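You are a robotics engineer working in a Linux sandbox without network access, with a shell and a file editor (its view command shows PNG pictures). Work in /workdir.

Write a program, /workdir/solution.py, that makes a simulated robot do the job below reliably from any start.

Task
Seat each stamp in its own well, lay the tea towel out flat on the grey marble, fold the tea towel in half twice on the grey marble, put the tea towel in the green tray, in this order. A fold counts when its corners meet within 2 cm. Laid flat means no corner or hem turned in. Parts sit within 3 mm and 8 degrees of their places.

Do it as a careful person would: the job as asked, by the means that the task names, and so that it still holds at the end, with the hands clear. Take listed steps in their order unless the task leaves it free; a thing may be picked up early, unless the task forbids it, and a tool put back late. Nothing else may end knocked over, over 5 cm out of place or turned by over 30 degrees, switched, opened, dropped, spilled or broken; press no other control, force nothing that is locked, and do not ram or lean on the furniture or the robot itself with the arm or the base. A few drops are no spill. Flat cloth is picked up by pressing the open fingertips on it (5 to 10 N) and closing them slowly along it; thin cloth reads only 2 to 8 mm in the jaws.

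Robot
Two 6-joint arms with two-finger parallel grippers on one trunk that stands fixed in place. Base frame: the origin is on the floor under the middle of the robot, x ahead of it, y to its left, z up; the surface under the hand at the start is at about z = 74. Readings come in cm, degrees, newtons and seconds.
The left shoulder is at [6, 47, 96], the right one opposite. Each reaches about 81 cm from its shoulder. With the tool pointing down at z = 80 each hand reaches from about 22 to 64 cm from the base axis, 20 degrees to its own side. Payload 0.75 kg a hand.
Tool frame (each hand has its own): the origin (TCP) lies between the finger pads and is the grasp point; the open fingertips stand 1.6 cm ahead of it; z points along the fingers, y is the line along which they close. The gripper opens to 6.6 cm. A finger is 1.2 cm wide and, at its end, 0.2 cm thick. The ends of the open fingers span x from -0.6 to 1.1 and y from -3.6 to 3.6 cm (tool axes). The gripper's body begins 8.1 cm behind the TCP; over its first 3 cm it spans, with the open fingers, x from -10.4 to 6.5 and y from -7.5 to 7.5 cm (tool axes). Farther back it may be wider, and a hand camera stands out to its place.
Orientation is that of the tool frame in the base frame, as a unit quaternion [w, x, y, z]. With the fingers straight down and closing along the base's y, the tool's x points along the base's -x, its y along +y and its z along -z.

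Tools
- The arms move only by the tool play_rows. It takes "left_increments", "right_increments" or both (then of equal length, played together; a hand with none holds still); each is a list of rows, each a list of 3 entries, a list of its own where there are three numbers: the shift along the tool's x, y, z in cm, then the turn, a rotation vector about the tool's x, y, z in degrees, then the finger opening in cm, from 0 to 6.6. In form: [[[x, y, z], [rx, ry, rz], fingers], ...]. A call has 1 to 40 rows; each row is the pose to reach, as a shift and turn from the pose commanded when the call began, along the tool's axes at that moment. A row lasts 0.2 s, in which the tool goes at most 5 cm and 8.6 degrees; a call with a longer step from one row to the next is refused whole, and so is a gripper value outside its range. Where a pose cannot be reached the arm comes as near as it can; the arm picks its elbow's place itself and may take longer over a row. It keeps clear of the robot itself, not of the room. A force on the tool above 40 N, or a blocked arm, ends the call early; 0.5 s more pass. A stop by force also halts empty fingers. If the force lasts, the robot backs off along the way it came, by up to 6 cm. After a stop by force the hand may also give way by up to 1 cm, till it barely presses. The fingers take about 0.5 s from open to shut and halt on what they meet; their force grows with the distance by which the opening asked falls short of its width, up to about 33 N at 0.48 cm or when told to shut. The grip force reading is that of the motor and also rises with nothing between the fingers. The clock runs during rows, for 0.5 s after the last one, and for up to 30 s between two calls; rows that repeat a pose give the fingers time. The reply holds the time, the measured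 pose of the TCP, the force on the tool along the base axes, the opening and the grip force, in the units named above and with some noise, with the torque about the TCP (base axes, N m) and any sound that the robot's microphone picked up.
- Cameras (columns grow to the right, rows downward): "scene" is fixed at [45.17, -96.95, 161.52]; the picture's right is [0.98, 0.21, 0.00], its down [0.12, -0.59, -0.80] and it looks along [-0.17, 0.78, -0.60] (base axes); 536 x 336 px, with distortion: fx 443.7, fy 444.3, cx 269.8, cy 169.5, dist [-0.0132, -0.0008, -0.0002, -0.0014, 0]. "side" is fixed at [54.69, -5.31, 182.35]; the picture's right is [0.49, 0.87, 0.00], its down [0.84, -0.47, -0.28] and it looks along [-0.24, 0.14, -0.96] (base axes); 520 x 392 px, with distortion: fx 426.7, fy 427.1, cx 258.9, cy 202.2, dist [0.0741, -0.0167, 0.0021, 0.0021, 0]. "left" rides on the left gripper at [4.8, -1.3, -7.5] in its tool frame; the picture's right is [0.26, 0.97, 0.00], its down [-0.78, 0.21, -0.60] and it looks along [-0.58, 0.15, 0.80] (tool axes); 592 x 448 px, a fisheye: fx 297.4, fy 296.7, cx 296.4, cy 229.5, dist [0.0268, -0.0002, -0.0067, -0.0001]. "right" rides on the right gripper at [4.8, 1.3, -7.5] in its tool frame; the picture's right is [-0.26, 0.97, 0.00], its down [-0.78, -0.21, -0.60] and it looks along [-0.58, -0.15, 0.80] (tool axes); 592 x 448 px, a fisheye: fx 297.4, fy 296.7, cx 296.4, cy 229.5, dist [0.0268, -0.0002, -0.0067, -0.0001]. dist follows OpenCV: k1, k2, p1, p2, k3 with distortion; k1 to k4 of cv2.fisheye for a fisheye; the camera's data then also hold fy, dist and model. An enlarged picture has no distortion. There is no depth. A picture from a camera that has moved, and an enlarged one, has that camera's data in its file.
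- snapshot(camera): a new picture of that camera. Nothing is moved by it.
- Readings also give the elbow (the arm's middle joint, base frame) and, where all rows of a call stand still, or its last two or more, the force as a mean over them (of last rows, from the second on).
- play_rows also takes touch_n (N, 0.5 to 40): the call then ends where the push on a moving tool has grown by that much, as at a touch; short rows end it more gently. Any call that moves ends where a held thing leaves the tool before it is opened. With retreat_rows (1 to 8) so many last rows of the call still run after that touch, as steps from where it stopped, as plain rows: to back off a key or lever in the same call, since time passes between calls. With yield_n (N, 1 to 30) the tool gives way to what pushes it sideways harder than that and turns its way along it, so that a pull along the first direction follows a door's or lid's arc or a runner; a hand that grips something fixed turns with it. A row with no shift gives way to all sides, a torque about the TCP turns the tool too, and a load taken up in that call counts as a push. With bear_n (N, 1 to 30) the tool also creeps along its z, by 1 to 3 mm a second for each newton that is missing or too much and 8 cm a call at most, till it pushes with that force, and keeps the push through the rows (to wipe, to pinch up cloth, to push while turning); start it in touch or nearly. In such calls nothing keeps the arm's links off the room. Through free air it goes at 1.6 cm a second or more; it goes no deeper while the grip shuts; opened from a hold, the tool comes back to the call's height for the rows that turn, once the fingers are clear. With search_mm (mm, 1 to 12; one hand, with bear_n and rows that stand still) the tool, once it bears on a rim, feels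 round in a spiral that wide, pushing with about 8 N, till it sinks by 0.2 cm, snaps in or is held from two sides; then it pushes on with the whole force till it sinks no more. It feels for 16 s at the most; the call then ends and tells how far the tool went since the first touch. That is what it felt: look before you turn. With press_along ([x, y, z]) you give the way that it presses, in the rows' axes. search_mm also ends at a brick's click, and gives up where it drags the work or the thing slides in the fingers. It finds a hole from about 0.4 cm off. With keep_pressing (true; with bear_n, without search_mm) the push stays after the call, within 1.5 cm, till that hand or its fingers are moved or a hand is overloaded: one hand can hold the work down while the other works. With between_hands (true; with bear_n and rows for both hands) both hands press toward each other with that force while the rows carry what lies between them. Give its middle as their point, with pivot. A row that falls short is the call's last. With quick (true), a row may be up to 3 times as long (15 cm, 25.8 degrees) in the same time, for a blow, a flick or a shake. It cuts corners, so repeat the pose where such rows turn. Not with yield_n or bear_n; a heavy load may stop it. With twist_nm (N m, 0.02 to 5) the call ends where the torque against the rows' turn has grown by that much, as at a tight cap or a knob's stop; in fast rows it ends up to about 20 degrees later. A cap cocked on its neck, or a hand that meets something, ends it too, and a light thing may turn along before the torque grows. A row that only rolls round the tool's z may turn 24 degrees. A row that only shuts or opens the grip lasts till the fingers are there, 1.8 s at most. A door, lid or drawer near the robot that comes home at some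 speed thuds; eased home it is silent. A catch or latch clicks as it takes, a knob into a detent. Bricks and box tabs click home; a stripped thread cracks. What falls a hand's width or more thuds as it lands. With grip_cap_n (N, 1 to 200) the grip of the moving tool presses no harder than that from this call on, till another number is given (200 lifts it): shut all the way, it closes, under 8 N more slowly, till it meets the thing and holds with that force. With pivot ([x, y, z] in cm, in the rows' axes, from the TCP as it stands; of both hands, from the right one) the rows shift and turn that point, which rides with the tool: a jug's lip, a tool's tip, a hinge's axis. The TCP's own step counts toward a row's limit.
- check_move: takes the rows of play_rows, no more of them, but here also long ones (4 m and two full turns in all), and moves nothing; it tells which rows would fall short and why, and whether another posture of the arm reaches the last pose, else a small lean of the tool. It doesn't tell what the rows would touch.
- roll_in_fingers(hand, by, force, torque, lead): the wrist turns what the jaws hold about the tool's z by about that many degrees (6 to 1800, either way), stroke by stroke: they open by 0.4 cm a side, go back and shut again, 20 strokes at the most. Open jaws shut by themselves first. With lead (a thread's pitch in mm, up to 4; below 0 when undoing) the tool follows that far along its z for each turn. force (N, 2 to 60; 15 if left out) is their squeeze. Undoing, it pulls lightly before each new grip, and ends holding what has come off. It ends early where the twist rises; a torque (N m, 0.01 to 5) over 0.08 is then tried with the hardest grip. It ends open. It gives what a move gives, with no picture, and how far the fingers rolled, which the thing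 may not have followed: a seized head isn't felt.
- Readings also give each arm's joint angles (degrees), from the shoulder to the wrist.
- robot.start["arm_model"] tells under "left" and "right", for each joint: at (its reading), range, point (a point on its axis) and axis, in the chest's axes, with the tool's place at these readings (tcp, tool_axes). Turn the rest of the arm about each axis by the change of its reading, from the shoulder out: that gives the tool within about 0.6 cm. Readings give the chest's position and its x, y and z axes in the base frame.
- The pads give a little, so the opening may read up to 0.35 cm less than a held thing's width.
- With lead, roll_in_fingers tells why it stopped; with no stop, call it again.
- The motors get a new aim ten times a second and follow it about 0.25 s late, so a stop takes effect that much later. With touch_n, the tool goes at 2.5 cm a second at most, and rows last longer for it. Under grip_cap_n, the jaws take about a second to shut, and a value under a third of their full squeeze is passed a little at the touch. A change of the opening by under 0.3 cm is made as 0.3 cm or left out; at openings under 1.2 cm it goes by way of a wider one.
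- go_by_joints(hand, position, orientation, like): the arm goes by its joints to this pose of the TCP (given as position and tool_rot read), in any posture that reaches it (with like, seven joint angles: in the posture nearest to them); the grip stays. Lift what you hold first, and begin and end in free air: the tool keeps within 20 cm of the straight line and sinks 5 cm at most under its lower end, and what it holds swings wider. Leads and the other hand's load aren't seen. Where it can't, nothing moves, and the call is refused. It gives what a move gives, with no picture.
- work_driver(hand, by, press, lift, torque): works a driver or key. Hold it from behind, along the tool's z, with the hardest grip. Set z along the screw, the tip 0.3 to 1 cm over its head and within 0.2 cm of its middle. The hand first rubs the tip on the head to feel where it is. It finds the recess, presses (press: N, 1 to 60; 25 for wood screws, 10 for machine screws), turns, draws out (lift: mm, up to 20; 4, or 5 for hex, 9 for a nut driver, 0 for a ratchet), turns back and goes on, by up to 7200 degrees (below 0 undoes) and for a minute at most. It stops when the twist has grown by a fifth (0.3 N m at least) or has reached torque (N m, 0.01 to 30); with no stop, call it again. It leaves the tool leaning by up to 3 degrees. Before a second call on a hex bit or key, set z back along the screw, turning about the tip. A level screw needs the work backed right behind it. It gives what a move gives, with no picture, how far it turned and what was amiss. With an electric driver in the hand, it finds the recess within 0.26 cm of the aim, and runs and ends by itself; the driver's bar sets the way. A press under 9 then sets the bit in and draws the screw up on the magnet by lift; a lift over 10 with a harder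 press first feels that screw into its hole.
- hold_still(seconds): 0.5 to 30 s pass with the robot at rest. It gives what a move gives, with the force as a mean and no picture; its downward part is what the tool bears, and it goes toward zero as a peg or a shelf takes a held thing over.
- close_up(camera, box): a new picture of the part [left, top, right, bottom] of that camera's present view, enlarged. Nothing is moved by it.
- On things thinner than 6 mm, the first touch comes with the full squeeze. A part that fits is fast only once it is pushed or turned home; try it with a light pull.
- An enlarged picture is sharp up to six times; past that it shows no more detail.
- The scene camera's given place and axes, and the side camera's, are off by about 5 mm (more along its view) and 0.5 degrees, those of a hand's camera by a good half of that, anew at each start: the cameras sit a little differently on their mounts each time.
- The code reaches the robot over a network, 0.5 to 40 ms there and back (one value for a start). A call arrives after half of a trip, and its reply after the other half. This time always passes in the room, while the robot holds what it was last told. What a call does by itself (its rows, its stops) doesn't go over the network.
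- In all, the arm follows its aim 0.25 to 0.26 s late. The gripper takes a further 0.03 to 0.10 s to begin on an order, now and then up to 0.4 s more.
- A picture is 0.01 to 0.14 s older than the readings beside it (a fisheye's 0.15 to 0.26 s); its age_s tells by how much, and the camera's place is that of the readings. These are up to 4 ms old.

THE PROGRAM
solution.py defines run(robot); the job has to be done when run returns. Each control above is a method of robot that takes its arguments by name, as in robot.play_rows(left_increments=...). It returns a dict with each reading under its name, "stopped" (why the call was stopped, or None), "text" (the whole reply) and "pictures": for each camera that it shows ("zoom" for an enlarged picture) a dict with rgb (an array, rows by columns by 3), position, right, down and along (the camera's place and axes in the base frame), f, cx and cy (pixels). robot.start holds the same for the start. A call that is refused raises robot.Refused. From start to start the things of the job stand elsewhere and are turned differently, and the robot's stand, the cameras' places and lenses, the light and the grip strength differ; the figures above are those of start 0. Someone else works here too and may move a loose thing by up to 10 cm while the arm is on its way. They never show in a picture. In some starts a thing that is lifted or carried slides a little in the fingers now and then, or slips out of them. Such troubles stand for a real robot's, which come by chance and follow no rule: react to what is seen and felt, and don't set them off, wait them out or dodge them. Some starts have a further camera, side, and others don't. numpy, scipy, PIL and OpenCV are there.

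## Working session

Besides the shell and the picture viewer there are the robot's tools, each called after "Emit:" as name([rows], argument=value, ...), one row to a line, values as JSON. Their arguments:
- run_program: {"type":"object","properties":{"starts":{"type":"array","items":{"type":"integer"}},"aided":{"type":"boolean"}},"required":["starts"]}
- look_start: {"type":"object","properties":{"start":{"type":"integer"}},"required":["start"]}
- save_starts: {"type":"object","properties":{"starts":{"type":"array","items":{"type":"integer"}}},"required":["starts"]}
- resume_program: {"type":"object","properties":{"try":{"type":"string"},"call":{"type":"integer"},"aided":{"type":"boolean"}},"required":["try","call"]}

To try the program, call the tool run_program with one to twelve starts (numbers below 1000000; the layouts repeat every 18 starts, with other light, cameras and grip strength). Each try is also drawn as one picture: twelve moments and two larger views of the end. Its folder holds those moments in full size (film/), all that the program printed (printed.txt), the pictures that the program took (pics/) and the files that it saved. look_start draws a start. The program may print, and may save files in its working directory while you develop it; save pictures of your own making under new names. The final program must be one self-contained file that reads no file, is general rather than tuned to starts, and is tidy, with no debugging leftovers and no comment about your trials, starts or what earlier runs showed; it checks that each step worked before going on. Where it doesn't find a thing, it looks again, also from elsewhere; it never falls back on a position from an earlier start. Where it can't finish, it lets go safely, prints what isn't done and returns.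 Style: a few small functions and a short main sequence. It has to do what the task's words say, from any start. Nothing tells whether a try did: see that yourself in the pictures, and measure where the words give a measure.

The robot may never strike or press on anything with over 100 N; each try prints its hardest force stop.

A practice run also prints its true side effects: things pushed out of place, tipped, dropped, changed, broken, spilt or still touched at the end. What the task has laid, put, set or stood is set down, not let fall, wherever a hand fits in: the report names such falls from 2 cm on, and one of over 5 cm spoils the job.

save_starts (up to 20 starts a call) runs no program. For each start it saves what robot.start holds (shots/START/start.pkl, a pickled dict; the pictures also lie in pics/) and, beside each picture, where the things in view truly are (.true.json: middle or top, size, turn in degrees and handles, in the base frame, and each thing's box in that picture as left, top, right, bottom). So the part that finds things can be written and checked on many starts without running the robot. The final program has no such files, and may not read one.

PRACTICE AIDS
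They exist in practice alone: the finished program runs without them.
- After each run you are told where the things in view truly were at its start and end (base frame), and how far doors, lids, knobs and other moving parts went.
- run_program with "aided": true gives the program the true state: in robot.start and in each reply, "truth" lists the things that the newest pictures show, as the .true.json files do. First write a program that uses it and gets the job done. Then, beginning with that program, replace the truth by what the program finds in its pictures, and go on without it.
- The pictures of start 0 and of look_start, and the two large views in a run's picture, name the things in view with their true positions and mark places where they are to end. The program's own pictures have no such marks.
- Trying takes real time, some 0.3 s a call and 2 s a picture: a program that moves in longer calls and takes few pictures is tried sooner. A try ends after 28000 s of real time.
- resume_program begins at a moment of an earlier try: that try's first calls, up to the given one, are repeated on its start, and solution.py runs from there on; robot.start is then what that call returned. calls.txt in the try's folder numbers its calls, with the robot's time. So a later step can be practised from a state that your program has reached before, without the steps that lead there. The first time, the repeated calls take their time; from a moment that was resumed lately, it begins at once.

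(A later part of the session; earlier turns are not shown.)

View /tmp/a.png

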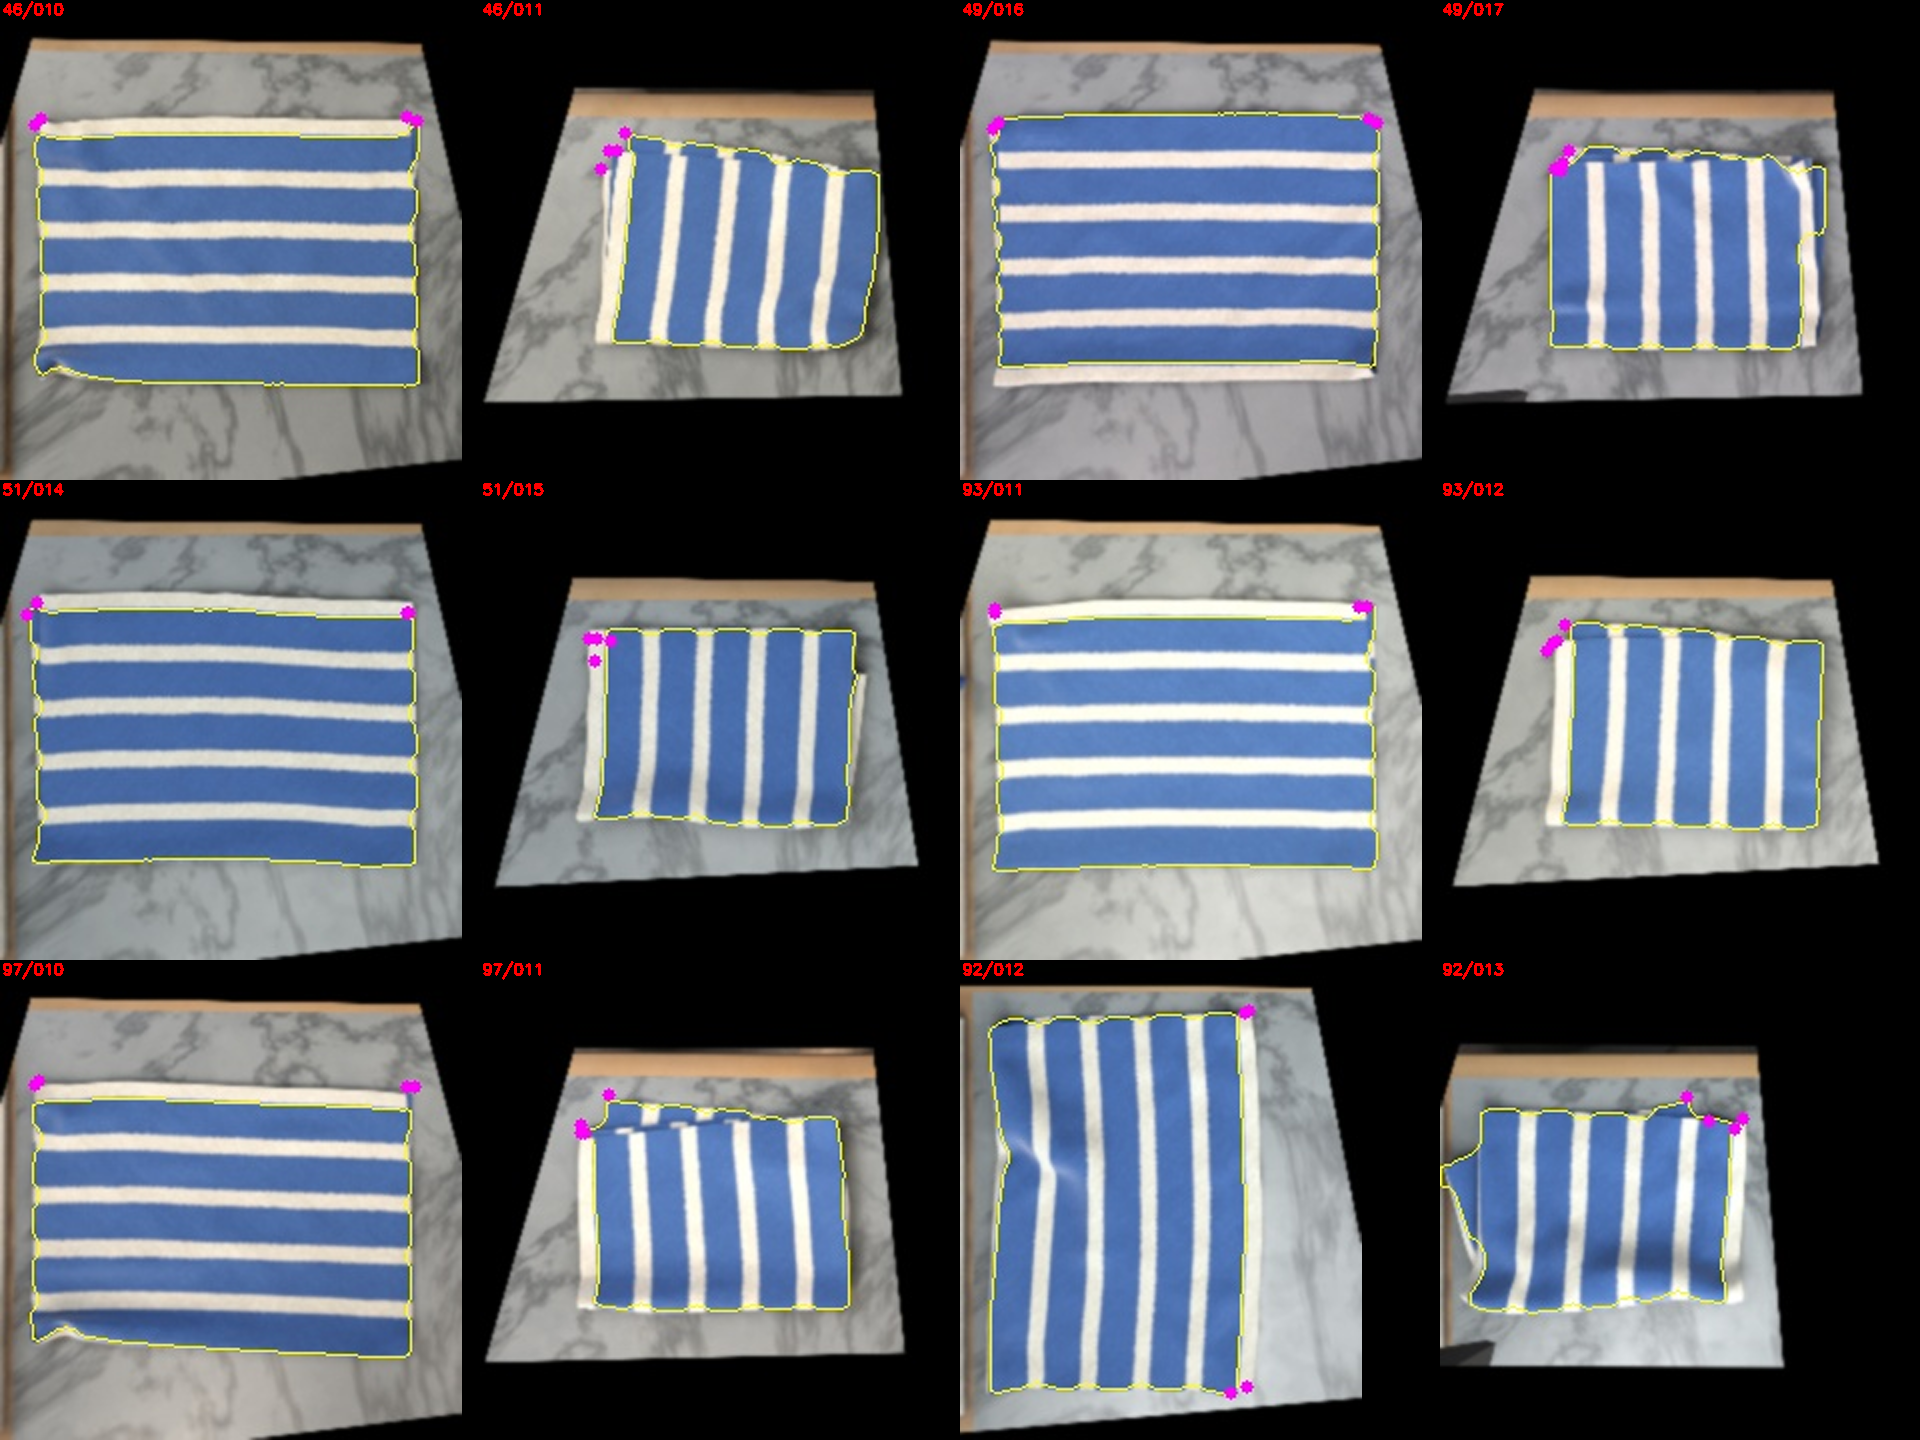

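```bash
cd /workdir; grep -h "note" runs/079_start{46,48,49,95,97,90}/log.txt | cut -c1-420; ls runs/079_start46; head -c 1500 runs/079_start46/calls.txt; grep -h CHECK runs/079_start*/log.txt | tr '\n' ';'
```

```text
   note: 247.5 play_rows ['right hand out of reach, approached as far as the arm can: row 4 (row 4: joint 2 at its end (1 is at the shoulder); short by 0.0 cm and 0.0 degrees)']
   note: 277.2 play_rows ['right hand out of reach, approached as far as the arm can: row 1 (row 1: the arm would meet the other arm; short by 0.5 cm and 2.0 degrees)']
   note: 278.5 play_rows ['right hand out of reach, approached as far as the arm can: row 1 (row 1: the arm would meet the other arm; short by 0.3 cm and 1.0 degrees)']
   note: 400.5 play_rows ['right hand out of reach, approached as far as the arm can: row 2 (row 2: the arm would meet the other arm; short by 0.4 cm and 4.0 degrees)']
   note: 282.4 play_rows ['right hand out of reach, approached as far as the arm can: row 2 (row 2: the arm would meet the other arm; short by 0.4 cm and 4.0 degrees)']
   note: 283.3 play_rows ['right hand out of reach, approached as far as the arm can: row 2 (row 2: the arm would meet the other arm; short by 0.6 cm and 1.0 degrees)']
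   note: 240.4 play_rows ['right hand out of reach, approached as far as the arm can: row 3 (row 3: joint 2 at its end (1 is at the shoulder); short by 0.0 cm and 0.0 degrees)']
   note: 289.1 play_rows ['right hand out of reach, approached as far as the arm can: row 2 (row 2: the arm would meet the other arm; short by 0.6 cm and 6.0 degrees)']
   note: 299.2 play_rows ['right hand out of reach, approached as far as the arm can: row 2 (row 2: joint 2 at its end (1 is at the shoulder); short by 0.0 cm and 0.0 degrees)']
   note: 299.9 play_rows ['right hand out of reach, approached as far as the arm can: row 1 (row 1: joint 2 at its end (1 is at the shoulder); short by 0.0 cm and 0.0 degrees)']
   note: 300.7 play_rows ['right hand out of reach, approached as far as the arm can: row 1 (row 1: joint 2 at its end (1 is at the shoulder); short by 0.0 cm and 0.0 degrees)']
   note: 367.0 play_rows ['stopped in row 15 (right hand): the force on the tool passed its limit at 40 N (the readings are from after the stop); the commanded pose is now the measured one']
calls.txt
cp_flat.pkl
cp_half.pkl
cp_packet.pkl
dbg
film
film.png
log.txt
pics
printed.txt
solution.py
1 2.5 s go_by_joints
2 3.9 s go_by_joints
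3 4.9 s hold_still
4 5.0 s snapshot
5 6.9 s go_by_joints
6 8.0 s hold_still
7 8.0 s snapshot
8 9.9 s go_by_joints
9 11.0 s hold_still
10 11.0 s snapshot
11 12.9 s go_by_joints
12 14.0 s hold_still
13 14.0 s snapshot
14 16.5 s go_by_joints
15 17.5 s hold_still
16 17.5 s snapshot
17 19.4 s go_by_joints
18 20.4 s hold_still
19 20.5 s snapshot
20 22.7 s go_by_joints
21 25.3 s go_by_joints
22 26.3 s hold_still
23 26.4 s snapshot
24 28.3 s go_by_joints
25 29.3 s hold_still
26 29.4 s snapshot
27 31.3 s go_by_joints
28 32.3 s hold_still
29 32.4 s snapshot
30 34.3 s go_by_joints
31 35.3 s hold_still
32 35.4 s snapshot
33 37.8 s go_by_joints
34 38.9 s hold_still
35 38.9 s snapshot
36 40.8 s go_by_joints
37 41.8 s hold_still
38 41.8 s snapshot
39 44.3 s go_by_joints
40 47.6 s go_by_joints
41 48.5 s play_rows
42 50.7 s go_by_joints
43 51.8 s hold_still
44 51.8 s close_up
45 52.8 s play_rows
46 55.3 s go_by_joints
47 56.4 s hold_still
48 56.4 s close_up
49 57.2 s go_by_joints
50 58.1 s play_rows
51 60.8 s go_by_joints
52 61.8 s hold_still
53 61.9 s close_up
54 62.8 s play_rows
55 63.8 s go_by_joints
56 64.8 s hold_still
57 64.9 s close_up
58 65.9 s go_by_joints
59 66.8 s play_rows
60 67.8 s go_by_joints
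61 68.8 s hold_still
62 68.9 s close_up
63 69.9 s play_rows
64 70.9 s go_by_joints
65 71.9 s hold_still
66 71.9 s close_up
67 74.1 s go_by_joints
68 75.2 s hold_still
69 75.2 s close_up
70 81.9 s play_rows
71 83.0 s play_rows
72 84.2 s play_rows
73CHECKPOINT flat call 142 time 214.3;CHECKPOINT half call 178 time 285.4;CHECKPOINT packet call 207 time 341.2;CHECKPOINT flat call 143 time 212.1;CHECKPOINT half call 178 time 266.5;CHECKPOINT flat call 210 time 332.0;CHECKPOINT half call 244 time 389.6;CHECKPOINT packet call 275 time 447.1;CHECKPOINT flat call 198 time 299.9;CHECKPOINT half call 233 time 358.4;CHECKPOINT packet call 262 time 409.3;CHECKPOINT stamps call 257 time 311.8;CHECKPOINT stamps call 260 time 318.0;CHECKPOINT flat call 342 time 457.5;CHECKPOINT half call 400 time 554.1;CHECKPOINT packet call 429 time 604.0;CHECKPOINT stamps call 245 time 303.4;CHECKPOINT flat call 342 time 476.5;CHECKPOINT half call 400 time 568.5;CHECKPOINT packet call 429 time 616.6;CHECKPOINT flat call 139 time 206.1;CHECKPOINT half call 188 time 285.4;CHECKPOINT packet call 216 time 339.3;CHECKPOINT flat call 139 time 212.1;CHECKPOINT half call 174 time 271.4;CHECKPOINT flat call 138 time 209.3;CHECKPOINT half call 173 time 278.2;CHECKPOINT packet call 204 time 331.5;
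```

```bash
cd /workdir; for s in 46 48 49 51 93 95 97 ; do echo == $s; awk '/CHECKPOINT flat/{f=1} /CHECKPOINT half/{f=0} f' runs/079_start$s/log.txt | grep -v "CHECK\|note\|find_tray\|lift\|see_f" | cut -c1-210 | head -9; done; awk '/CHECKPOINT stamps/{f=1} f' runs/079_start90/log.txt | cut -c1-230 | head -20
```

```text
== 46
[228s/636] come_down left spot [56.2 13.8] yaw 17 z miss 1.0
[236s/645] come_down right spot [29.6 13. ] yaw 17 z miss 1.0
    pressed [[26.2,33.9,74.5],[27.9,-8.3,74.4],[59.6,-7.9,74.1],[56.1,36.3,74.1]] 75.9 MAX 53.5 01/23 42.2 44.3 03/12 30.0 31.7
[258s/721] pinch left spot [56.2 13.8] miss [-0.4 -0.2  0.1] lean 9 w 3.4 gap 0.2 roll 0.01 nearest c3 20.4 
[258s/0] pinch right spot [29.6 13. ] miss [0.5 1.  0.5] lean 38 w 3.4 gap 0.22 roll 0.29 nearest c0 20.0 [[27.4,33.9,74.3],[27.2,-6.2,74.4],[58.9,-6.6,74.1],[57.9,33.9,74.1]]
[278s/809] let_go left right [[27.7,-7.5,74.2],[28.1,-7.9,74.1],[27.9,23.9,74.1],[27.5,23.0,74.2]] 0.5 top 76.1
== 48
[225s/632] come_down left spot [56.6 12.1] yaw 14 z miss 0.8
[233s/642] come_down right spot [30.  12.5] yaw 14 z miss 1.0
    pressed [[26.5,33.9,74.6],[27.6,-8.6,74.1],[58.4,-9.7,74.2],[57.2,34.7,74.1]] 75.3 MAX 54.0 01/23 42.5 44.4 03/12 30.7 30.8
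[240s/663] pinch left spot [56.6 12.1] miss [-0.2  0.   0.2] lean 15 w 3.4 gap 0.2 roll 0.37 nearest c2 20.2 
[240s/0] pinch right spot [30.  12.5] miss [0.4 0.9 0.5] lean 37 w 3.4 gap 0.14 roll 0.42 nearest c1 20.2 [[27.7,33.8,74.3],[27.1,-6.6,74.1],[57.9,-8.0,74.1],[58.6,32.9,74.1]]
[259s/747] let_go left right [[27.5,-7.7,74.8],[27.4,-7.0,74.8],[28.5,24.6,74.1],[28.1,23.0,74.2]] 0.5 top 75.7
== 49
[345s/1048] come_down left spot [55.2 12.5] yaw 11 z miss 0.9
[353s/1055] come_down right spot [28.7 11.7] yaw 11 z miss 1.0
    pressed [[27.2,-9.7,74.1],[25.7,33.3,74.1],[57.0,34.6,74.1],[57.8,-9.4,74.1]] 74.9 MAX 53.4 01/23 43.0 44.0 03/12 30.6 31.3
[363s/1090] pinch left spot [55.2 12.5] miss [-0.1 -0.1  0.3] lean 9 w 3.4 gap 0.34 roll -0.13 nearest c2 20.3 
[363s/0] pinch right spot [28.7 11.7] miss [0.2 0.8 0.5] lean 31 w 3.4 gap 0.27 roll 0.26 nearest c1 20.5 [[26.6,-7.9,74.1],[26.9,32.9,74.1],[58.3,32.4,74.1],[57.5,-8.3,74.1]]
[382s/1191] let_go left right [[28.0,-8.3,74.7],[27.5,-7.7,74.1],[27.5,23.8,74.1],[27.2,23.0,74.1]] 0.5 top 75.9
== 51
[313s/924] come_down left spot [54.4 13.3] yaw 13 z miss 0.8
[320s/932] come_down right spot [27.9 12.4] yaw 13 z miss 1.0
    pressed [[56.7,34.8,74.7],[57.8,-9.3,74.1],[26.6,-9.1,74.1],[26.1,34.2,74.2]] 75.2 MAX 53.8 01/23 44.1 43.3 03/12 30.6 31.2
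[332s/973] pinch left spot [54.4 13.3] miss [-0.2 -0.3 -0.1] lean 5 w 3.4 gap 0.4 roll 0.07 nearest c0 20.4 
[331s/0] pinch right spot [27.9 12.4] miss [0.4 1.1 0.5] lean 33 w 3.4 gap 0.24 roll 0.2 nearest c3 20.2 [[58.1,33.1,74.7],[57.4,-8.1,74.1],[26.0,-7.4,74.1],[27.1,33.6,74.2]]
[351s/1046] let_go left right [[27.7,23.5,74.9],[27.7,23.4,74.2],[27.9,-8.3,74.4],[26.8,-7.4,74.5]] 0.5 top 76.1
== 93
[217s/752] slide right [28.87  7.  ] [ 0.  -1.7] [[25.8,34.2,74.9],[27.7,-9.1,74.1],[58.5,-8.9,74.7],[56.5,34.9,74.1]] 0.99 top 75.1
[226s/767] survey sides [52.13 30.46 46.55 31.73] misfit 9.1 12.79 hem 1 [[25.8,34.2,74.9],[27.7,-9.1,74.1],[58.5,-8.9,74.7],[56.5,34.9,74.1]] 0.99 top 75.1
[240s/785] come_down left spot [55.4 13.7] yaw 17 z miss 0.8
[247s/793] come_down right spot [28.5 12.8] yaw 17 z miss 1.3
    pressed [[26.0,34.2,75.0],[27.5,-8.6,74.1],[58.4,-9.0,74.7],[56.6,34.9,74.1]] 75.0 MAX 54.0 01/23 42.8 43.9 03/12 30.6 30.9
[259s/835] pinch left spot [55.4 13.7] miss [-0.2 -0.2  0.2] lean 7 w 3.4 gap 0.22 roll 0.12 nearest c3 19.7 
[259s/0] pinch right spot [28.5 12.8] miss [0.4 1.  0.4] lean 31 w 3.4 gap 0.24 roll 0.55 nearest c0 20.1 [[27.1,33.8,74.7],[27.0,-6.6,74.1],[58.1,-7.6,74.4],[58.2,32.9,74.1]]
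[278s/911] let_go left right [[28.2,-7.3,76.5],[28.5,-7.2,75.6],[28.0,23.8,74.1],[28.0,23.0,74.3]] 0.5 top 76.5
== 95
[226s/589] come_down left spot [55.2 12.2] yaw 13 z miss 0.8
[233s/599] come_down right spot [28.4 12.2] yaw 13 z miss 1.0
    pressed [[26.3,33.3,74.1],[26.4,-8.9,74.1],[57.3,-10.4,74.6],[57.0,33.8,74.1]] 75.1 MAX 53.6 01/23 42.2 44.2 03/12 30.7 30.9
[244s/630] pinch left spot [55.2 12.2] miss [-0.1 -0.1  0.2] lean 9 w 3.4 gap 0.34 roll 0.17 nearest c3 19.9 
[244s/0] pinch right spot [28.4 12.2] miss [0.4 0.7 0.5] lean 31 w 3.4 gap 0.19 roll -0.02 nearest c1 17.5 [[26.9,32.6,74.1],[25.6,-4.3,74.1],[56.3,-9.0,74.6],[58.0,31.7,74.1]]
[264s/710] let_go left right [[27.4,-8.0,74.1],[28.1,-7.8,74.1],[28.1,23.7,74.1],[27.9,22.9,74.4]] 0.49 top 76.9
== 97
[222s/584] come_down left spot [56.6 12.7] yaw 15 z miss 0.5
[230s/593] come_down right spot [29.7 12.5] yaw 15 z miss 1.1
    pressed [[26.5,33.3,74.9],[27.4,-8.3,74.1],[58.7,-9.0,74.8],[57.1,35.2,74.1]] 75.5 MAX 53.2 01/23 41.6 44.2 03/12 30.7 31.3
[251s/652] pinch left spot [56.6 12.7] miss [-0.1  0.   0.1] lean 13 w 3.4 gap 0.2 roll 0.15 nearest c2 20.0 
[251s/0] pinch right spot [29.7 12.5] miss [0.5 1.  0.3] lean 34 w 3.4 gap 0.32 roll 1.05 nearest c0 20.2 [[27.8,33.6,74.6],[27.1,-6.6,74.1],[58.6,-7.2,74.6],[58.8,33.2,74.1]]
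[271s/733] let_go left right [[28.4,-8.0,74.8],[28.7,-8.3,74.1],[28.8,23.4,74.1],[28.8,22.8,74.3]] 0.49 top 76.2
CHECKPOINT stamps call 257 time 311.8
[320s/500] survey sides [18.86 20.7  20.51 16.21] misfit 18.42 18.42 hem -1 [[40.7,9.8,74.1],[46.1,22.7,74.1],[33.3,34.6,74.1],[37.0,27.4,76.8]] 0.24 top 79.0
[329s/526] slide left [42.5 14. ] [-4.67 -7.8 ] [[35.5,3.3,74.1],[45.1,18.5,74.1],[33.4,34.6,74.1],[33.8,21.3,75.2]] 0.29 top 79.2
[337s/539] survey sides [30.08 14.39 31.8  14.47] misfit 12.16 9.79 hem -1 [[35.5,3.3,74.1],[45.1,18.5,74.1],[33.4,34.6,74.1],[33.8,21.3,75.2]] 0.29 top 79.2
[348s/555] come_down right spot [38.5  6.8] yaw 59 z miss 2.0
    pressed [[35.6,3.8,74.1],[45.1,18.5,74.1],[33.4,34.6,74.1],[33.8,21.5,75.3]] 79.2 MAX 30.9 01/23 17.5 13.2 03/12 17.8 19.9
[357s/602] pinch right spot [38.5  6.8] miss [-0.2  0.6  0.4] lean 16 w 5.5 gap 0.76 roll 0.1 nearest c0 4.3 
[359s/611] lift True [0.3] [[39.1,2.5,74.1],[45.4,18.5,74.1],[33.4,34.6,74.1],[33.7,20.2,74.8]] 0.31 top 79.1
   note: 367.0 play_rows ['stopped in row 15 (right hand): the force on the tool passed its limit at 40 N (the readings are from after the stop); the commanded pose is now the measured one']
[367s] pull_off_tray raised the arms were held up
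the arms were held up; starting anew
[379s/707] let_go right [[36.2,-2.8,74.7],[35.2,12.4,74.1],[19.8,8.0,59.1],[36.1,-0.2,74.6]] 0.25 top 81.8
[388s/720] survey sides [19.86 14.98 23.07 17.5 ] misfit 17.64 17.64 hem -1 [[36.2,-2.8,74.7],[35.2,12.4,74.1],[19.8,8.0,59.1],[36.1,-0.2,74.6]] 0.25 top 81.8
[392s/726] take_corner left None
[399s/734] come_down left spot [28.7 12.5] yaw -57 z miss 2.1
    pressed [[36.2,-2.8,74.7],[35.2,12.2,74.1],[19.8,8.0,59.1],[36.1,-0.2,74.6]] 81.8 MAX 25.1 01/23 15.0 23.9 03/12 2.6 21.9
[404s/752] pinch left spot [28.7 12.5] miss [-0.1 -0.1  0.1] lean 1 w 5.5 gap 0.23 roll -0.12 nearest c1 4.4 
[406s/756] lift True [0.23] [[36.0,-2.9,74.8],[32.4,12.8,74.3],[18.6,11.8,60.9],[35.9,-0.3,74.6]] 0.24 top 82.0
[421s/820] trail [[47.4,5.5,74.1],[53.0,22.5,102.6],[45.8,22.8,83.6],[32.3,3.7,74.1]] 0.22 top 106.9
[427s/846] let_go left [[47.4,5.5,74.1],[49.5,18.3,77.1],[45.4,21.9,74.1],[33.1,3.3,74.1]] 0.26 top 80.6
```

```bash
cd /workdir; ls; wc -l dev/src/*; cat dev/src/a_core.py
```

```text
dev
locks
mont.py
pics
runs
shots
solution.py
start0
  427 dev/src/a_core.py
  154 dev/src/b_stampsee.py
  214 dev/src/c_stamps.py
  151 dev/src/d_clothsee.py
  436 dev/src/e_cloth.py
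  188 dev/src/f_fold.py
   40 dev/src/g_run.py
 1610 total
"""Seat the biscuit stamps, then spread, fold and put away the tea towel.

Lengths are in cm, angles in degrees, and places in the robot's base frame.
"""
import itertools
from collections import namedtuple

import cv2
import numpy as np
from scipy import ndimage
from scipy.optimize import least_squares, minimize
from scipy.spatial.transform import Rotation as Rot

TABLE = 74.0
HANDS = ("left", "right")
OTHER = {"left": "right", "right": "left"}
SIGN = {"left": -1, "right": 1}
SHOULDER = {"left": np.array([6.0, 47, 96]), "right": np.array([6.0, -47, 96])}
UPPER_ARM, FOREARM, HAND, CRANK = 30.58, 30.0, 19.97, 11.25
LIMITS = np.array([[-175, 175], [-104, 70], [CRANK + 26, 178], [-175, 175], [-105, 126], [-175, 175]])
FINGERTIP = 1.65
OPEN = 6.6


class Trouble(Exception):
    """A step did not work out."""


# ---------------------------------------------------------------- geometry

def vec(*values):
    return np.array(values, float)


def unit(v):
    return np.asarray(v, float) / max(np.linalg.norm(v), 1e-9)


def norm(v):
    return np.linalg.norm(v, axis=-1)


def wrap(angle, period=360):
    return (angle + period / 2) % period - period / 2


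def bearing(v):
    return np.degrees(np.arctan2(v[1], v[0]))


def way(angle):
    return vec(np.cos(np.radians(angle)), np.sin(np.radians(angle)))


def at(point, z):
    return vec(point[0], point[1], z)


def rz(angle):
    return Rot.from_rotvec([0, 0, np.radians(angle)])


def ry(angle):
    return Rot.from_rotvec([0, np.radians(angle), 0])


def tool(yaw, lean=0, toward=None):
    """Fingers down with the camera looking along yaw, then tipped by lean to point toward a bearing."""
    toward = yaw if toward is None else toward
    return rz(toward) * ry(-lean) * rz(yaw - toward) * ry(180)


def heading(hand, point):
    return bearing(np.asarray(point)[:2] - SHOULDER[hand][:2])


def forward(hand, q):
    """Pose of the tool for six joint angles."""
    s = SIGN[hand]
    base = rz(s * q[0])
    fore = base * ry(q[1] + q[2])
    turn = fore * rz(s * q[3]) * ry(q[4]) * rz(s * q[5])
    elbow = SHOULDER[hand] + (base * ry(q[1] + CRANK)).apply([0, 0, UPPER_ARM])
    return elbow + fore.apply([0, 0, FOREARM]) + turn.apply([0, 0, HAND]), turn


def inverse(hand, point, turn, near=None):
    """Joint angles for a pose of the tool, with the wrist as near to a given posture as it can be."""
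    s = SIGN[hand]
    wrist = point - turn.apply([0, 0, HAND]) - SHOULDER[hand]
    span, swing = norm(wrist), bearing(wrist)
    tip = np.degrees(np.arctan2(norm(wrist[:2]), wrist[2]))
    inner, outer = (np.degrees(np.arccos(np.clip((a * a + span * span - b * b) / (2 * a * span), -1, 1)))
                    for a, b in ((UPPER_ARM, FOREARM), (FOREARM, UPPER_ARM)))
    rest = (rz(swing) * ry(tip + outer)).inv() * turn
    along = rest.apply([0, 0, 1])
    roll, bend = bearing(along), np.degrees(np.arccos(np.clip(along[2], -1, 1)))
    postures = []
    for r, b in ((roll, bend), (wrap(roll + 180), -bend)):
        spin = bearing(((rz(r) * ry(b)).inv() * rest).apply([1, 0, 0]))
        postures.append(vec(s * swing, tip - inner - CRANK, inner + outer + CRANK, s * r, b, s * spin))
    return min(postures, key=lambda q: abs(q[3]) if near is None else np.abs(q - near)[3:].sum())


def room(hand, point, turn):
    """How many degrees the tightest joint has left at this pose."""
    q = inverse(hand, point, turn)
    return min((q - LIMITS[:, 0]).min(), (LIMITS[:, 1] - q).min())


def upright(hand, point, yaw=None, least=0):
    """The most upright turn of the tool with which the hand reaches the point."""
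    toward = heading(hand, point)
    turns = [tool(toward if yaw is None else yaw, lean, toward) for lean in np.arange(least, 120, 2)]
    return next((turn for turn in turns if room(hand, point, turn) >= 5), turns[0])


def droop(q, sense):
    """How far short of their commands friction and weight leave joints that last moved in this sense."""
    levers = np.sin(np.radians([q[1] + CRANK, q[1] + q[2], q[1] + q[2] + q[4]]))
    rising = vec(-0.16, 0.7 * levers[0] - 0.2, -0.15, -0.06, -0.15, -0.22)
    falling = vec(0.16, 0.25 + levers @ [1.65, 1.2, 0.3], 0.75, 0.06, 0.3, 0.22)
    return (rising + falling + sense * (rising - falling)) / 2


# ---------------------------------------------------------------- the robot

class Arms:
    """The robot, driven by the true poses of its tools rather than by the motors' readings."""

    def __init__(self, robot):
        self.robot, self.read = robot, dict(robot.start)
        self.error = {h: np.zeros(12) for h in HANDS}
        self.grip = {h: OPEN for h in HANDS}
        self.sense = {h: np.zeros(6) for h in HANDS}
        self.sent, self.aim, self.moving = {}, {}, False
        for hand in HANDS:
            self.forget_aim(hand)

    def motor_pose(self, hand):
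        w, x, y, z = self.read[hand + "_tool_rot"]
        return vec(*self.read[hand + "_position"]), Rot.from_quat([x, y, z, w])

    def motor_joints(self, hand):
        return inverse(hand, *self.motor_pose(hand), np.delete(self.read[hand + "_joint angles"], 2))

    def joints(self, hand):
        return self.motor_joints(hand) + self.error[hand][:6]

    def pose(self, hand):
        return forward(hand, self.joints(hand))

    def goal(self, hand):
        return forward(hand, self.aim[hand])

    def gap(self, hand):
        return self.read[hand + "_finger_gap"]

    def forget_aim(self, hand):
        """The robot has dropped its command for the place where the hand now is."""
        self.sent[hand], self.aim[hand] = self.motor_joints(hand), self.joints(hand)

    def recover_aim(self, hand):
        """Tell the robot's present command from where the hand hangs after a move through free air."""
        self.aim[hand] = self.joints(hand)
        self.sent[hand] = self.motor_joints(hand) - droop(self.aim[hand], self.sense[hand])

    def call(self, control, **arguments):
        reply = getattr(self.robot, control)(**arguments)
        self.read.update(reply)
        self.moving = control != "hold_still"
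        return reply

    def wait(self, seconds=0.5):
        self.call("hold_still", seconds=seconds)

    def command(self, hand, q, before):
        """Motor angles that bring the joints from before to q."""
        change = q - before
        self.sense[hand] = np.where(np.abs(change) > 0.02, np.sign(change), self.sense[hand])
        return q - self.error[hand][:6] - droop(q, self.sense[hand])

    def send(self, rows, **options):
        """Play rows of motor angles and opening. False if the robot stopped early."""
        table = {h: np.vstack([np.r_[self.sent[h], self.grip[h]], rows[h]]) for h in rows}
        parts, pace = 1, 3 if options.get("quick") else 1
        for hand, t in table.items():
            poses = [forward(hand, q) for q in t]
            steps = [max(norm(b[0] - a[0]) / 4.4, np.degrees((a[1].inv() * b[1]).magnitude()) / 7.6) for a, b in zip(poses, poses[1:])]
            parts = np.maximum(parts, np.maximum(steps, np.abs(np.diff(t, axis=0)).max(1) / 15) / pace)
        ticks = np.r_[0, np.cumsum(np.ceil(parts))]
        for first in np.arange(0, ticks[-1], 40):
            now = np.arange(first + 1, min(first + 40, ticks[-1]) + 1)
            increments = {}
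            for hand, t in table.items():
                origin, axes = forward(hand, self.sent[hand])
                increments[hand + "_increments"] = played = []
                for row in np.transpose([np.interp(now, ticks, column) for column in t.T]):
                    point, turn = forward(hand, row)
                    played.append([axes.inv().apply(point - origin).tolist(),
                                   np.degrees((axes.inv() * turn).as_rotvec()).tolist(), float(np.clip(row[6], 0, OPEN))])
                self.sent[hand], self.grip[hand] = row[:6], row[6]
            reply = self.call("play_rows", **increments, **options)
            cut = bool(reply["stopped"]) or "out of reach" in reply["text"]
            if cut or "bear_n" in options:
                for hand in rows:
                    self.forget_aim(hand)
            if cut:
                return False
        return True

    def follow(self, paths, step=2.5, **options):
        """Take the hands together along straight lines through (point, turn, opening); None keeps a value."""
        last = {h: (*self.goal(h), self.grip[h]) for h in paths}
        rows = {h: [] for h in paths}
        for stage in zip(*paths.values()):
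            ends = {h: [old if new is None else new for new, old in zip(stop, last[h])] for h, stop in zip(paths, stage)}
            swings = {h: (last[h][1].inv() * ends[h][1]).as_rotvec() for h in paths}
            count = int(np.ceil(max(max(norm(ends[h][0] - last[h][0]) / step, np.degrees(norm(swings[h])) / max(7, 1.6 * step), 0.5)
                                    for h in paths)))
            for hand, share in itertools.product(paths, np.arange(1, count + 1) / count):
                (p0, turn, g0), (p1, _, g1) = last[hand], ends[hand]
                q = inverse(hand, p0 + share * (p1 - p0), turn * Rot.from_rotvec(share * swings[hand]), self.aim[hand])
                rows[hand].append(np.r_[self.command(hand, q, self.aim[hand]), g0 + share * (g1 - g0)])
                self.aim[hand] = q
            last = ends
        return self.send(rows, **options)

    def move(self, hand, point=None, turn=None, grip=None, **options):
        return self.follow({hand: [(point, turn, grip)]}, **options)

    def shift(self, hand, by, **options):
        return self.move(hand, self.goal(hand)[0] + by, **options)

    def fingers(self, hand, *openings, **options):
        return self.send({hand: [np.r_[self.sent[hand], g] for g in openings]}, **options)

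    def jump(self, hand, point, turn):
        """Go through free air by the joints, which also changes the arm's posture where needed."""
        q = inverse(hand, point, turn)
        motors = self.command(hand, q, self.joints(hand))
        position, axes = forward(hand, motors)
        try:
            reply = self.call("go_by_joints", hand=hand, position=position.tolist(),
                              orientation=np.roll(axes.as_quat(), 1).tolist(), like=np.insert(motors, 2, 0).tolist())
        except self.robot.Refused:
            return self.move(hand, point, turn)
        self.sent[hand], self.aim[hand] = motors, q
        if reply["stopped"]:
            self.forget_aim(hand)
        return not reply["stopped"]

    def sink(self, hand, point, give=0.55):
        """Go down to a point in stages. False if the hand is held up on the way."""
        start = self.goal(hand)[0]
        stages = max(1, int(np.ceil(norm(point - start) / 1.8)))
        for share in np.arange(1, stages + 1) / stages:
            if not self.move(hand, start + share * (point - start), step=0.7) or self.pose(hand)[0][2] > self.goal(hand)[0][2] + give:
                return False
        return True

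    def lower_onto(self, hand, point, turn, within=0.05, tries=3):
        """Come down to a point from just above it, anew and corrected until the hand is really there."""
        aim, back = point, at(0.6 * way(heading(hand, point) + 135), 1.6)
        for _ in range(tries):
            if not self.follow({hand: [(aim + back, turn, None), (aim + back / 3, None, None), (aim, None, None)]}, step=0.9):
                return False
            miss = point - self.pose(hand)[0]
            if norm(miss * [1, 1, 0.2]) < within:
                break
            aim = aim + 0.8 * miss
        return True

    def park(self, hand):
        point = vec(26, -58 * SIGN[hand], 104)
        self.jump(hand, point, upright(hand, point))

    def look(self, hand, around=None):
        """A picture from a hand's camera, with its true place; enlarged to the given points, if any."""
        if self.moving:
            self.wait()
        if around is None:
            picture = self.robot.snapshot(camera=hand)["pictures"][hand]
        else:
            spots = project(self.camera(hand), around)
            size = vec(*self.robot.start["pictures"][hand]["rgb"].shape[1::-1])
            box = np.r_[np.clip(spots.min(0), 0, size - 40), np.clip(spots.max(0), 40, size)]
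            picture = self.robot.close_up(camera=hand, box=box.tolist())["pictures"]["zoom"]
        return corrected(dict(picture, rgb=brightened(picture["rgb"])), hand, self.motor_joints(hand), self.error[hand])

    def camera(self, hand):
        """Where the hand's camera now is, without taking a picture."""
        first = Arms(self.robot).motor_pose(hand)
        picture = carried(self.robot.start["pictures"][hand], first, self.motor_pose(hand))
        return corrected(picture, hand, self.motor_joints(hand), self.error[hand])


# ---------------------------------------------------------------- cameras

def brightened(rgb):
    """The picture as it is, or smoothed and scaled up if the camera gave it far too little light."""
    level = np.percentile(rgb, 75)
    return rgb if level > 70 else np.uint8(np.minimum(cv2.GaussianBlur(np.float32(rgb), (0, 0), 1) * 160 / max(level, 1), 255))


def carried(camera, old, new):
    """The camera after the frame that it rides on has gone from one pose to another."""
    turn = new[1] * old[1].inv()
    axes = {name: turn.apply(vec(*camera[name])) for name in ("right", "down", "along")}
    return dict(camera, position=new[0] + turn.apply(camera["position"] - old[0]), **axes)


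def corrected(camera, hand, q, error):
    """A hand camera's true place, given the errors of the six joints and of its mount."""
    point, turn = forward(hand, q + error[:6])
    true = point + turn.apply(error[6:9]), turn * Rot.from_rotvec(np.radians(error[9:]))
    return carried(camera, forward(hand, q), true)


def project(camera, points):
    """Pixels at which points show."""
    offset = np.asarray(points, float) - camera["position"]
    x, y, z = (offset @ camera[name] for name in ("right", "down", "along"))
    k = camera.get("dist")
    if camera.get("model") == "fisheye":
        r = np.hypot(x, y) + 1e-9
        t = np.minimum(np.arctan2(r, z), 1.4)
        bent = t * np.polyval([*k[::-1], 1], t * t) / r
        u, v = x * bent, y * bent
    else:
        u, v = x / np.maximum(z, 1e-3), y / np.maximum(z, 1e-3)
        if k is not None:
            r2 = np.minimum(u * u + v * v, 1)
            g = np.polyval([k[4], k[1], k[0], 1], r2)
            u, v = u * g + 2 * k[2] * u * v + k[3] * (r2 + 2 * u * u), v * g + k[2] * (r2 + 2 * v * v) + 2 * k[3] * u * v
    return np.stack([camera["f"] * u + camera["cx"], camera.get("fy", camera["f"]) * v + camera["cy"]], -1)


def grid(low, high, z, scale):
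    """Points of a level plane: rows run along x and columns along y, scale to the cm."""
    x, y = np.meshgrid(np.arange(low[0], high[0], 1 / scale), np.arange(low[1], high[1], 1 / scale), indexing="ij")
    return np.dstack([x, y, np.full_like(x, z)])


def redraw(camera, points):
    """The colours that the picture shows at a grid of points; black outside of it."""
    spots = project(camera, points).astype(np.float32)
    return cv2.remap(np.asarray(camera["rgb"]), spots[..., 0], spots[..., 1], cv2.INTER_LINEAR)


def blueness(rgb):
    return np.log((rgb[..., 2] + 8.0) / (rgb[..., 0] + 8.0))


# ---------------------------------------------------------------- calibration

CALIBRATION_VIEWS = [(32, 4, 93, 0, 0), (42, 10, 94, 85, 0), (50, 5, 96, 0, 30),
                     (44, 9, 90, -85, 10), (36, 12, 101, 40, 0), (46, 0, 92, -40, 20)]


def table_marks(picture):
    """Distinct spots in the grain of the worktop: their places and their looks."""
    centre = picture["position"]
    points = grid(centre - 30, centre + 30, TABLE, 8)
    rgb = redraw(picture, points)
    grey = np.log(rgb.mean(2, dtype=np.float32) + 10)
    grain = np.uint8(np.clip(128 + 700 * (cv2.GaussianBlur(grey, (0, 0), 1) - cv2.GaussianBlur(grey, (0, 0), 10)), 0, 255))
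    plain = (rgb.min(2) > 40) & (np.abs(blueness(rgb)) < 0.7) & (norm((points - centre)[..., :2]) < 1.7 * (centre[2] - TABLE))
    sift = cv2.SIFT_create(1500, contrastThreshold=0.015)
    found = sift.detect(grain, cv2.erode(np.uint8(plain), np.ones((13, 13))))
    marks, looks = sift.compute(grain, [cv2.KeyPoint(*spot, size, 0, 0, octave)
                                        for spot, size, octave in {(m.pt, m.size, m.octave) for m in found}])
    return points[0, 0] + np.reshape([[m.pt[1] / 8, m.pt[0] / 8, 0] for m in marks], (-1, 3)), looks


def same_marks(first, second):
    """Places of the marks that two pictures share."""
    (here, a), (there, b) = first, second
    if min(len(here), len(there)) < 5:
        return here[:0], there[:0]
    unlike = (a * a).sum(1)[:, None] + (b * b).sum(1) - 2 * a @ b.T
    unlike[norm(here[:, None] - there) > 7] = 1e9
    best, two = unlike.argmin(1), np.partition(unlike, 1, axis=1)
    sure = (two[:, 0] < 0.55 * two[:, 1]) & (two[:, 1] < 1e9) & (unlike.argmin(0)[best] == np.arange(len(best)))
    return here[sure], there[best[sure]]


def fit_errors(views):
    """Joint and mount errors of both arms that make all views agree, and how many marks then do."""
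    pairs = [(i, j, *same_marks(views[i][3], views[j][3])) for i, j in itertools.combinations(range(len(views)), 2)]
    spread = np.tile([1.5, 1, 1, 4, 2, 4] + [0.3] * 6, 2)

    def misses(errors):
        seen = [(picture, corrected(picture, hand, q, errors.reshape(2, 12)[HANDS.index(hand)])) for hand, q, picture, _ in views]
        turns = [np.linalg.solve(*([c["right"], c["down"], c["along"]] for c in pair)) for pair in seen]

        def on_table(i, marks):
            rays, eye = (marks - seen[i][0]["position"]) @ turns[i], seen[i][1]["position"]
            return eye[:2] + rays[:, :2] * (TABLE - eye[2]) / rays[:, 2:]
        return np.vstack([on_table(i, a) - on_table(j, b) for i, j, a, b in pairs])

    errors = np.zeros(24)
    for tolerance in (3, 1.5, 0.7, 0.3, 0.15, 0.1, 0.1):
        trust = 1 / np.sqrt(1 + (norm(misses(errors)) / tolerance) ** 2)[:, None]
        errors = least_squares(lambda e: np.r_[(trust * misses(e)).ravel(), 0.3 * e / spread], errors, max_nfev=3).x
    return errors.reshape(2, 12), int((norm(misses(errors)) < 0.25).sum())


def calibrate(arms):
    """Learn how the tools truly stand, from views of the worktop in varied postures."""
    views = []
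    arms.park("right")
    for extra in (0, 8):
        for hand in HANDS:
            for x, y, z, spin, lean in CALIBRATION_VIEWS:
                point = vec(x, -SIGN[hand] * (y + extra) + 8, z + extra / 2)
                arms.jump(hand, point, upright(hand, point, heading(hand, point) + spin, lean))
                picture = arms.look(hand)
                views.append((hand, arms.motor_joints(hand), picture, table_marks(picture)))
            arms.park(hand)
        errors, agreeing = fit_errors(views)
        if agreeing > 300:
            arms.error = dict(zip(HANDS, errors))
            for hand in HANDS:
                arms.aim[hand] = arms.joints(hand)
            return [corrected(picture, hand, q, arms.error[hand]) for hand, q, picture, _ in views]
    raise Trouble("the hand cameras could not be calibrated")
```

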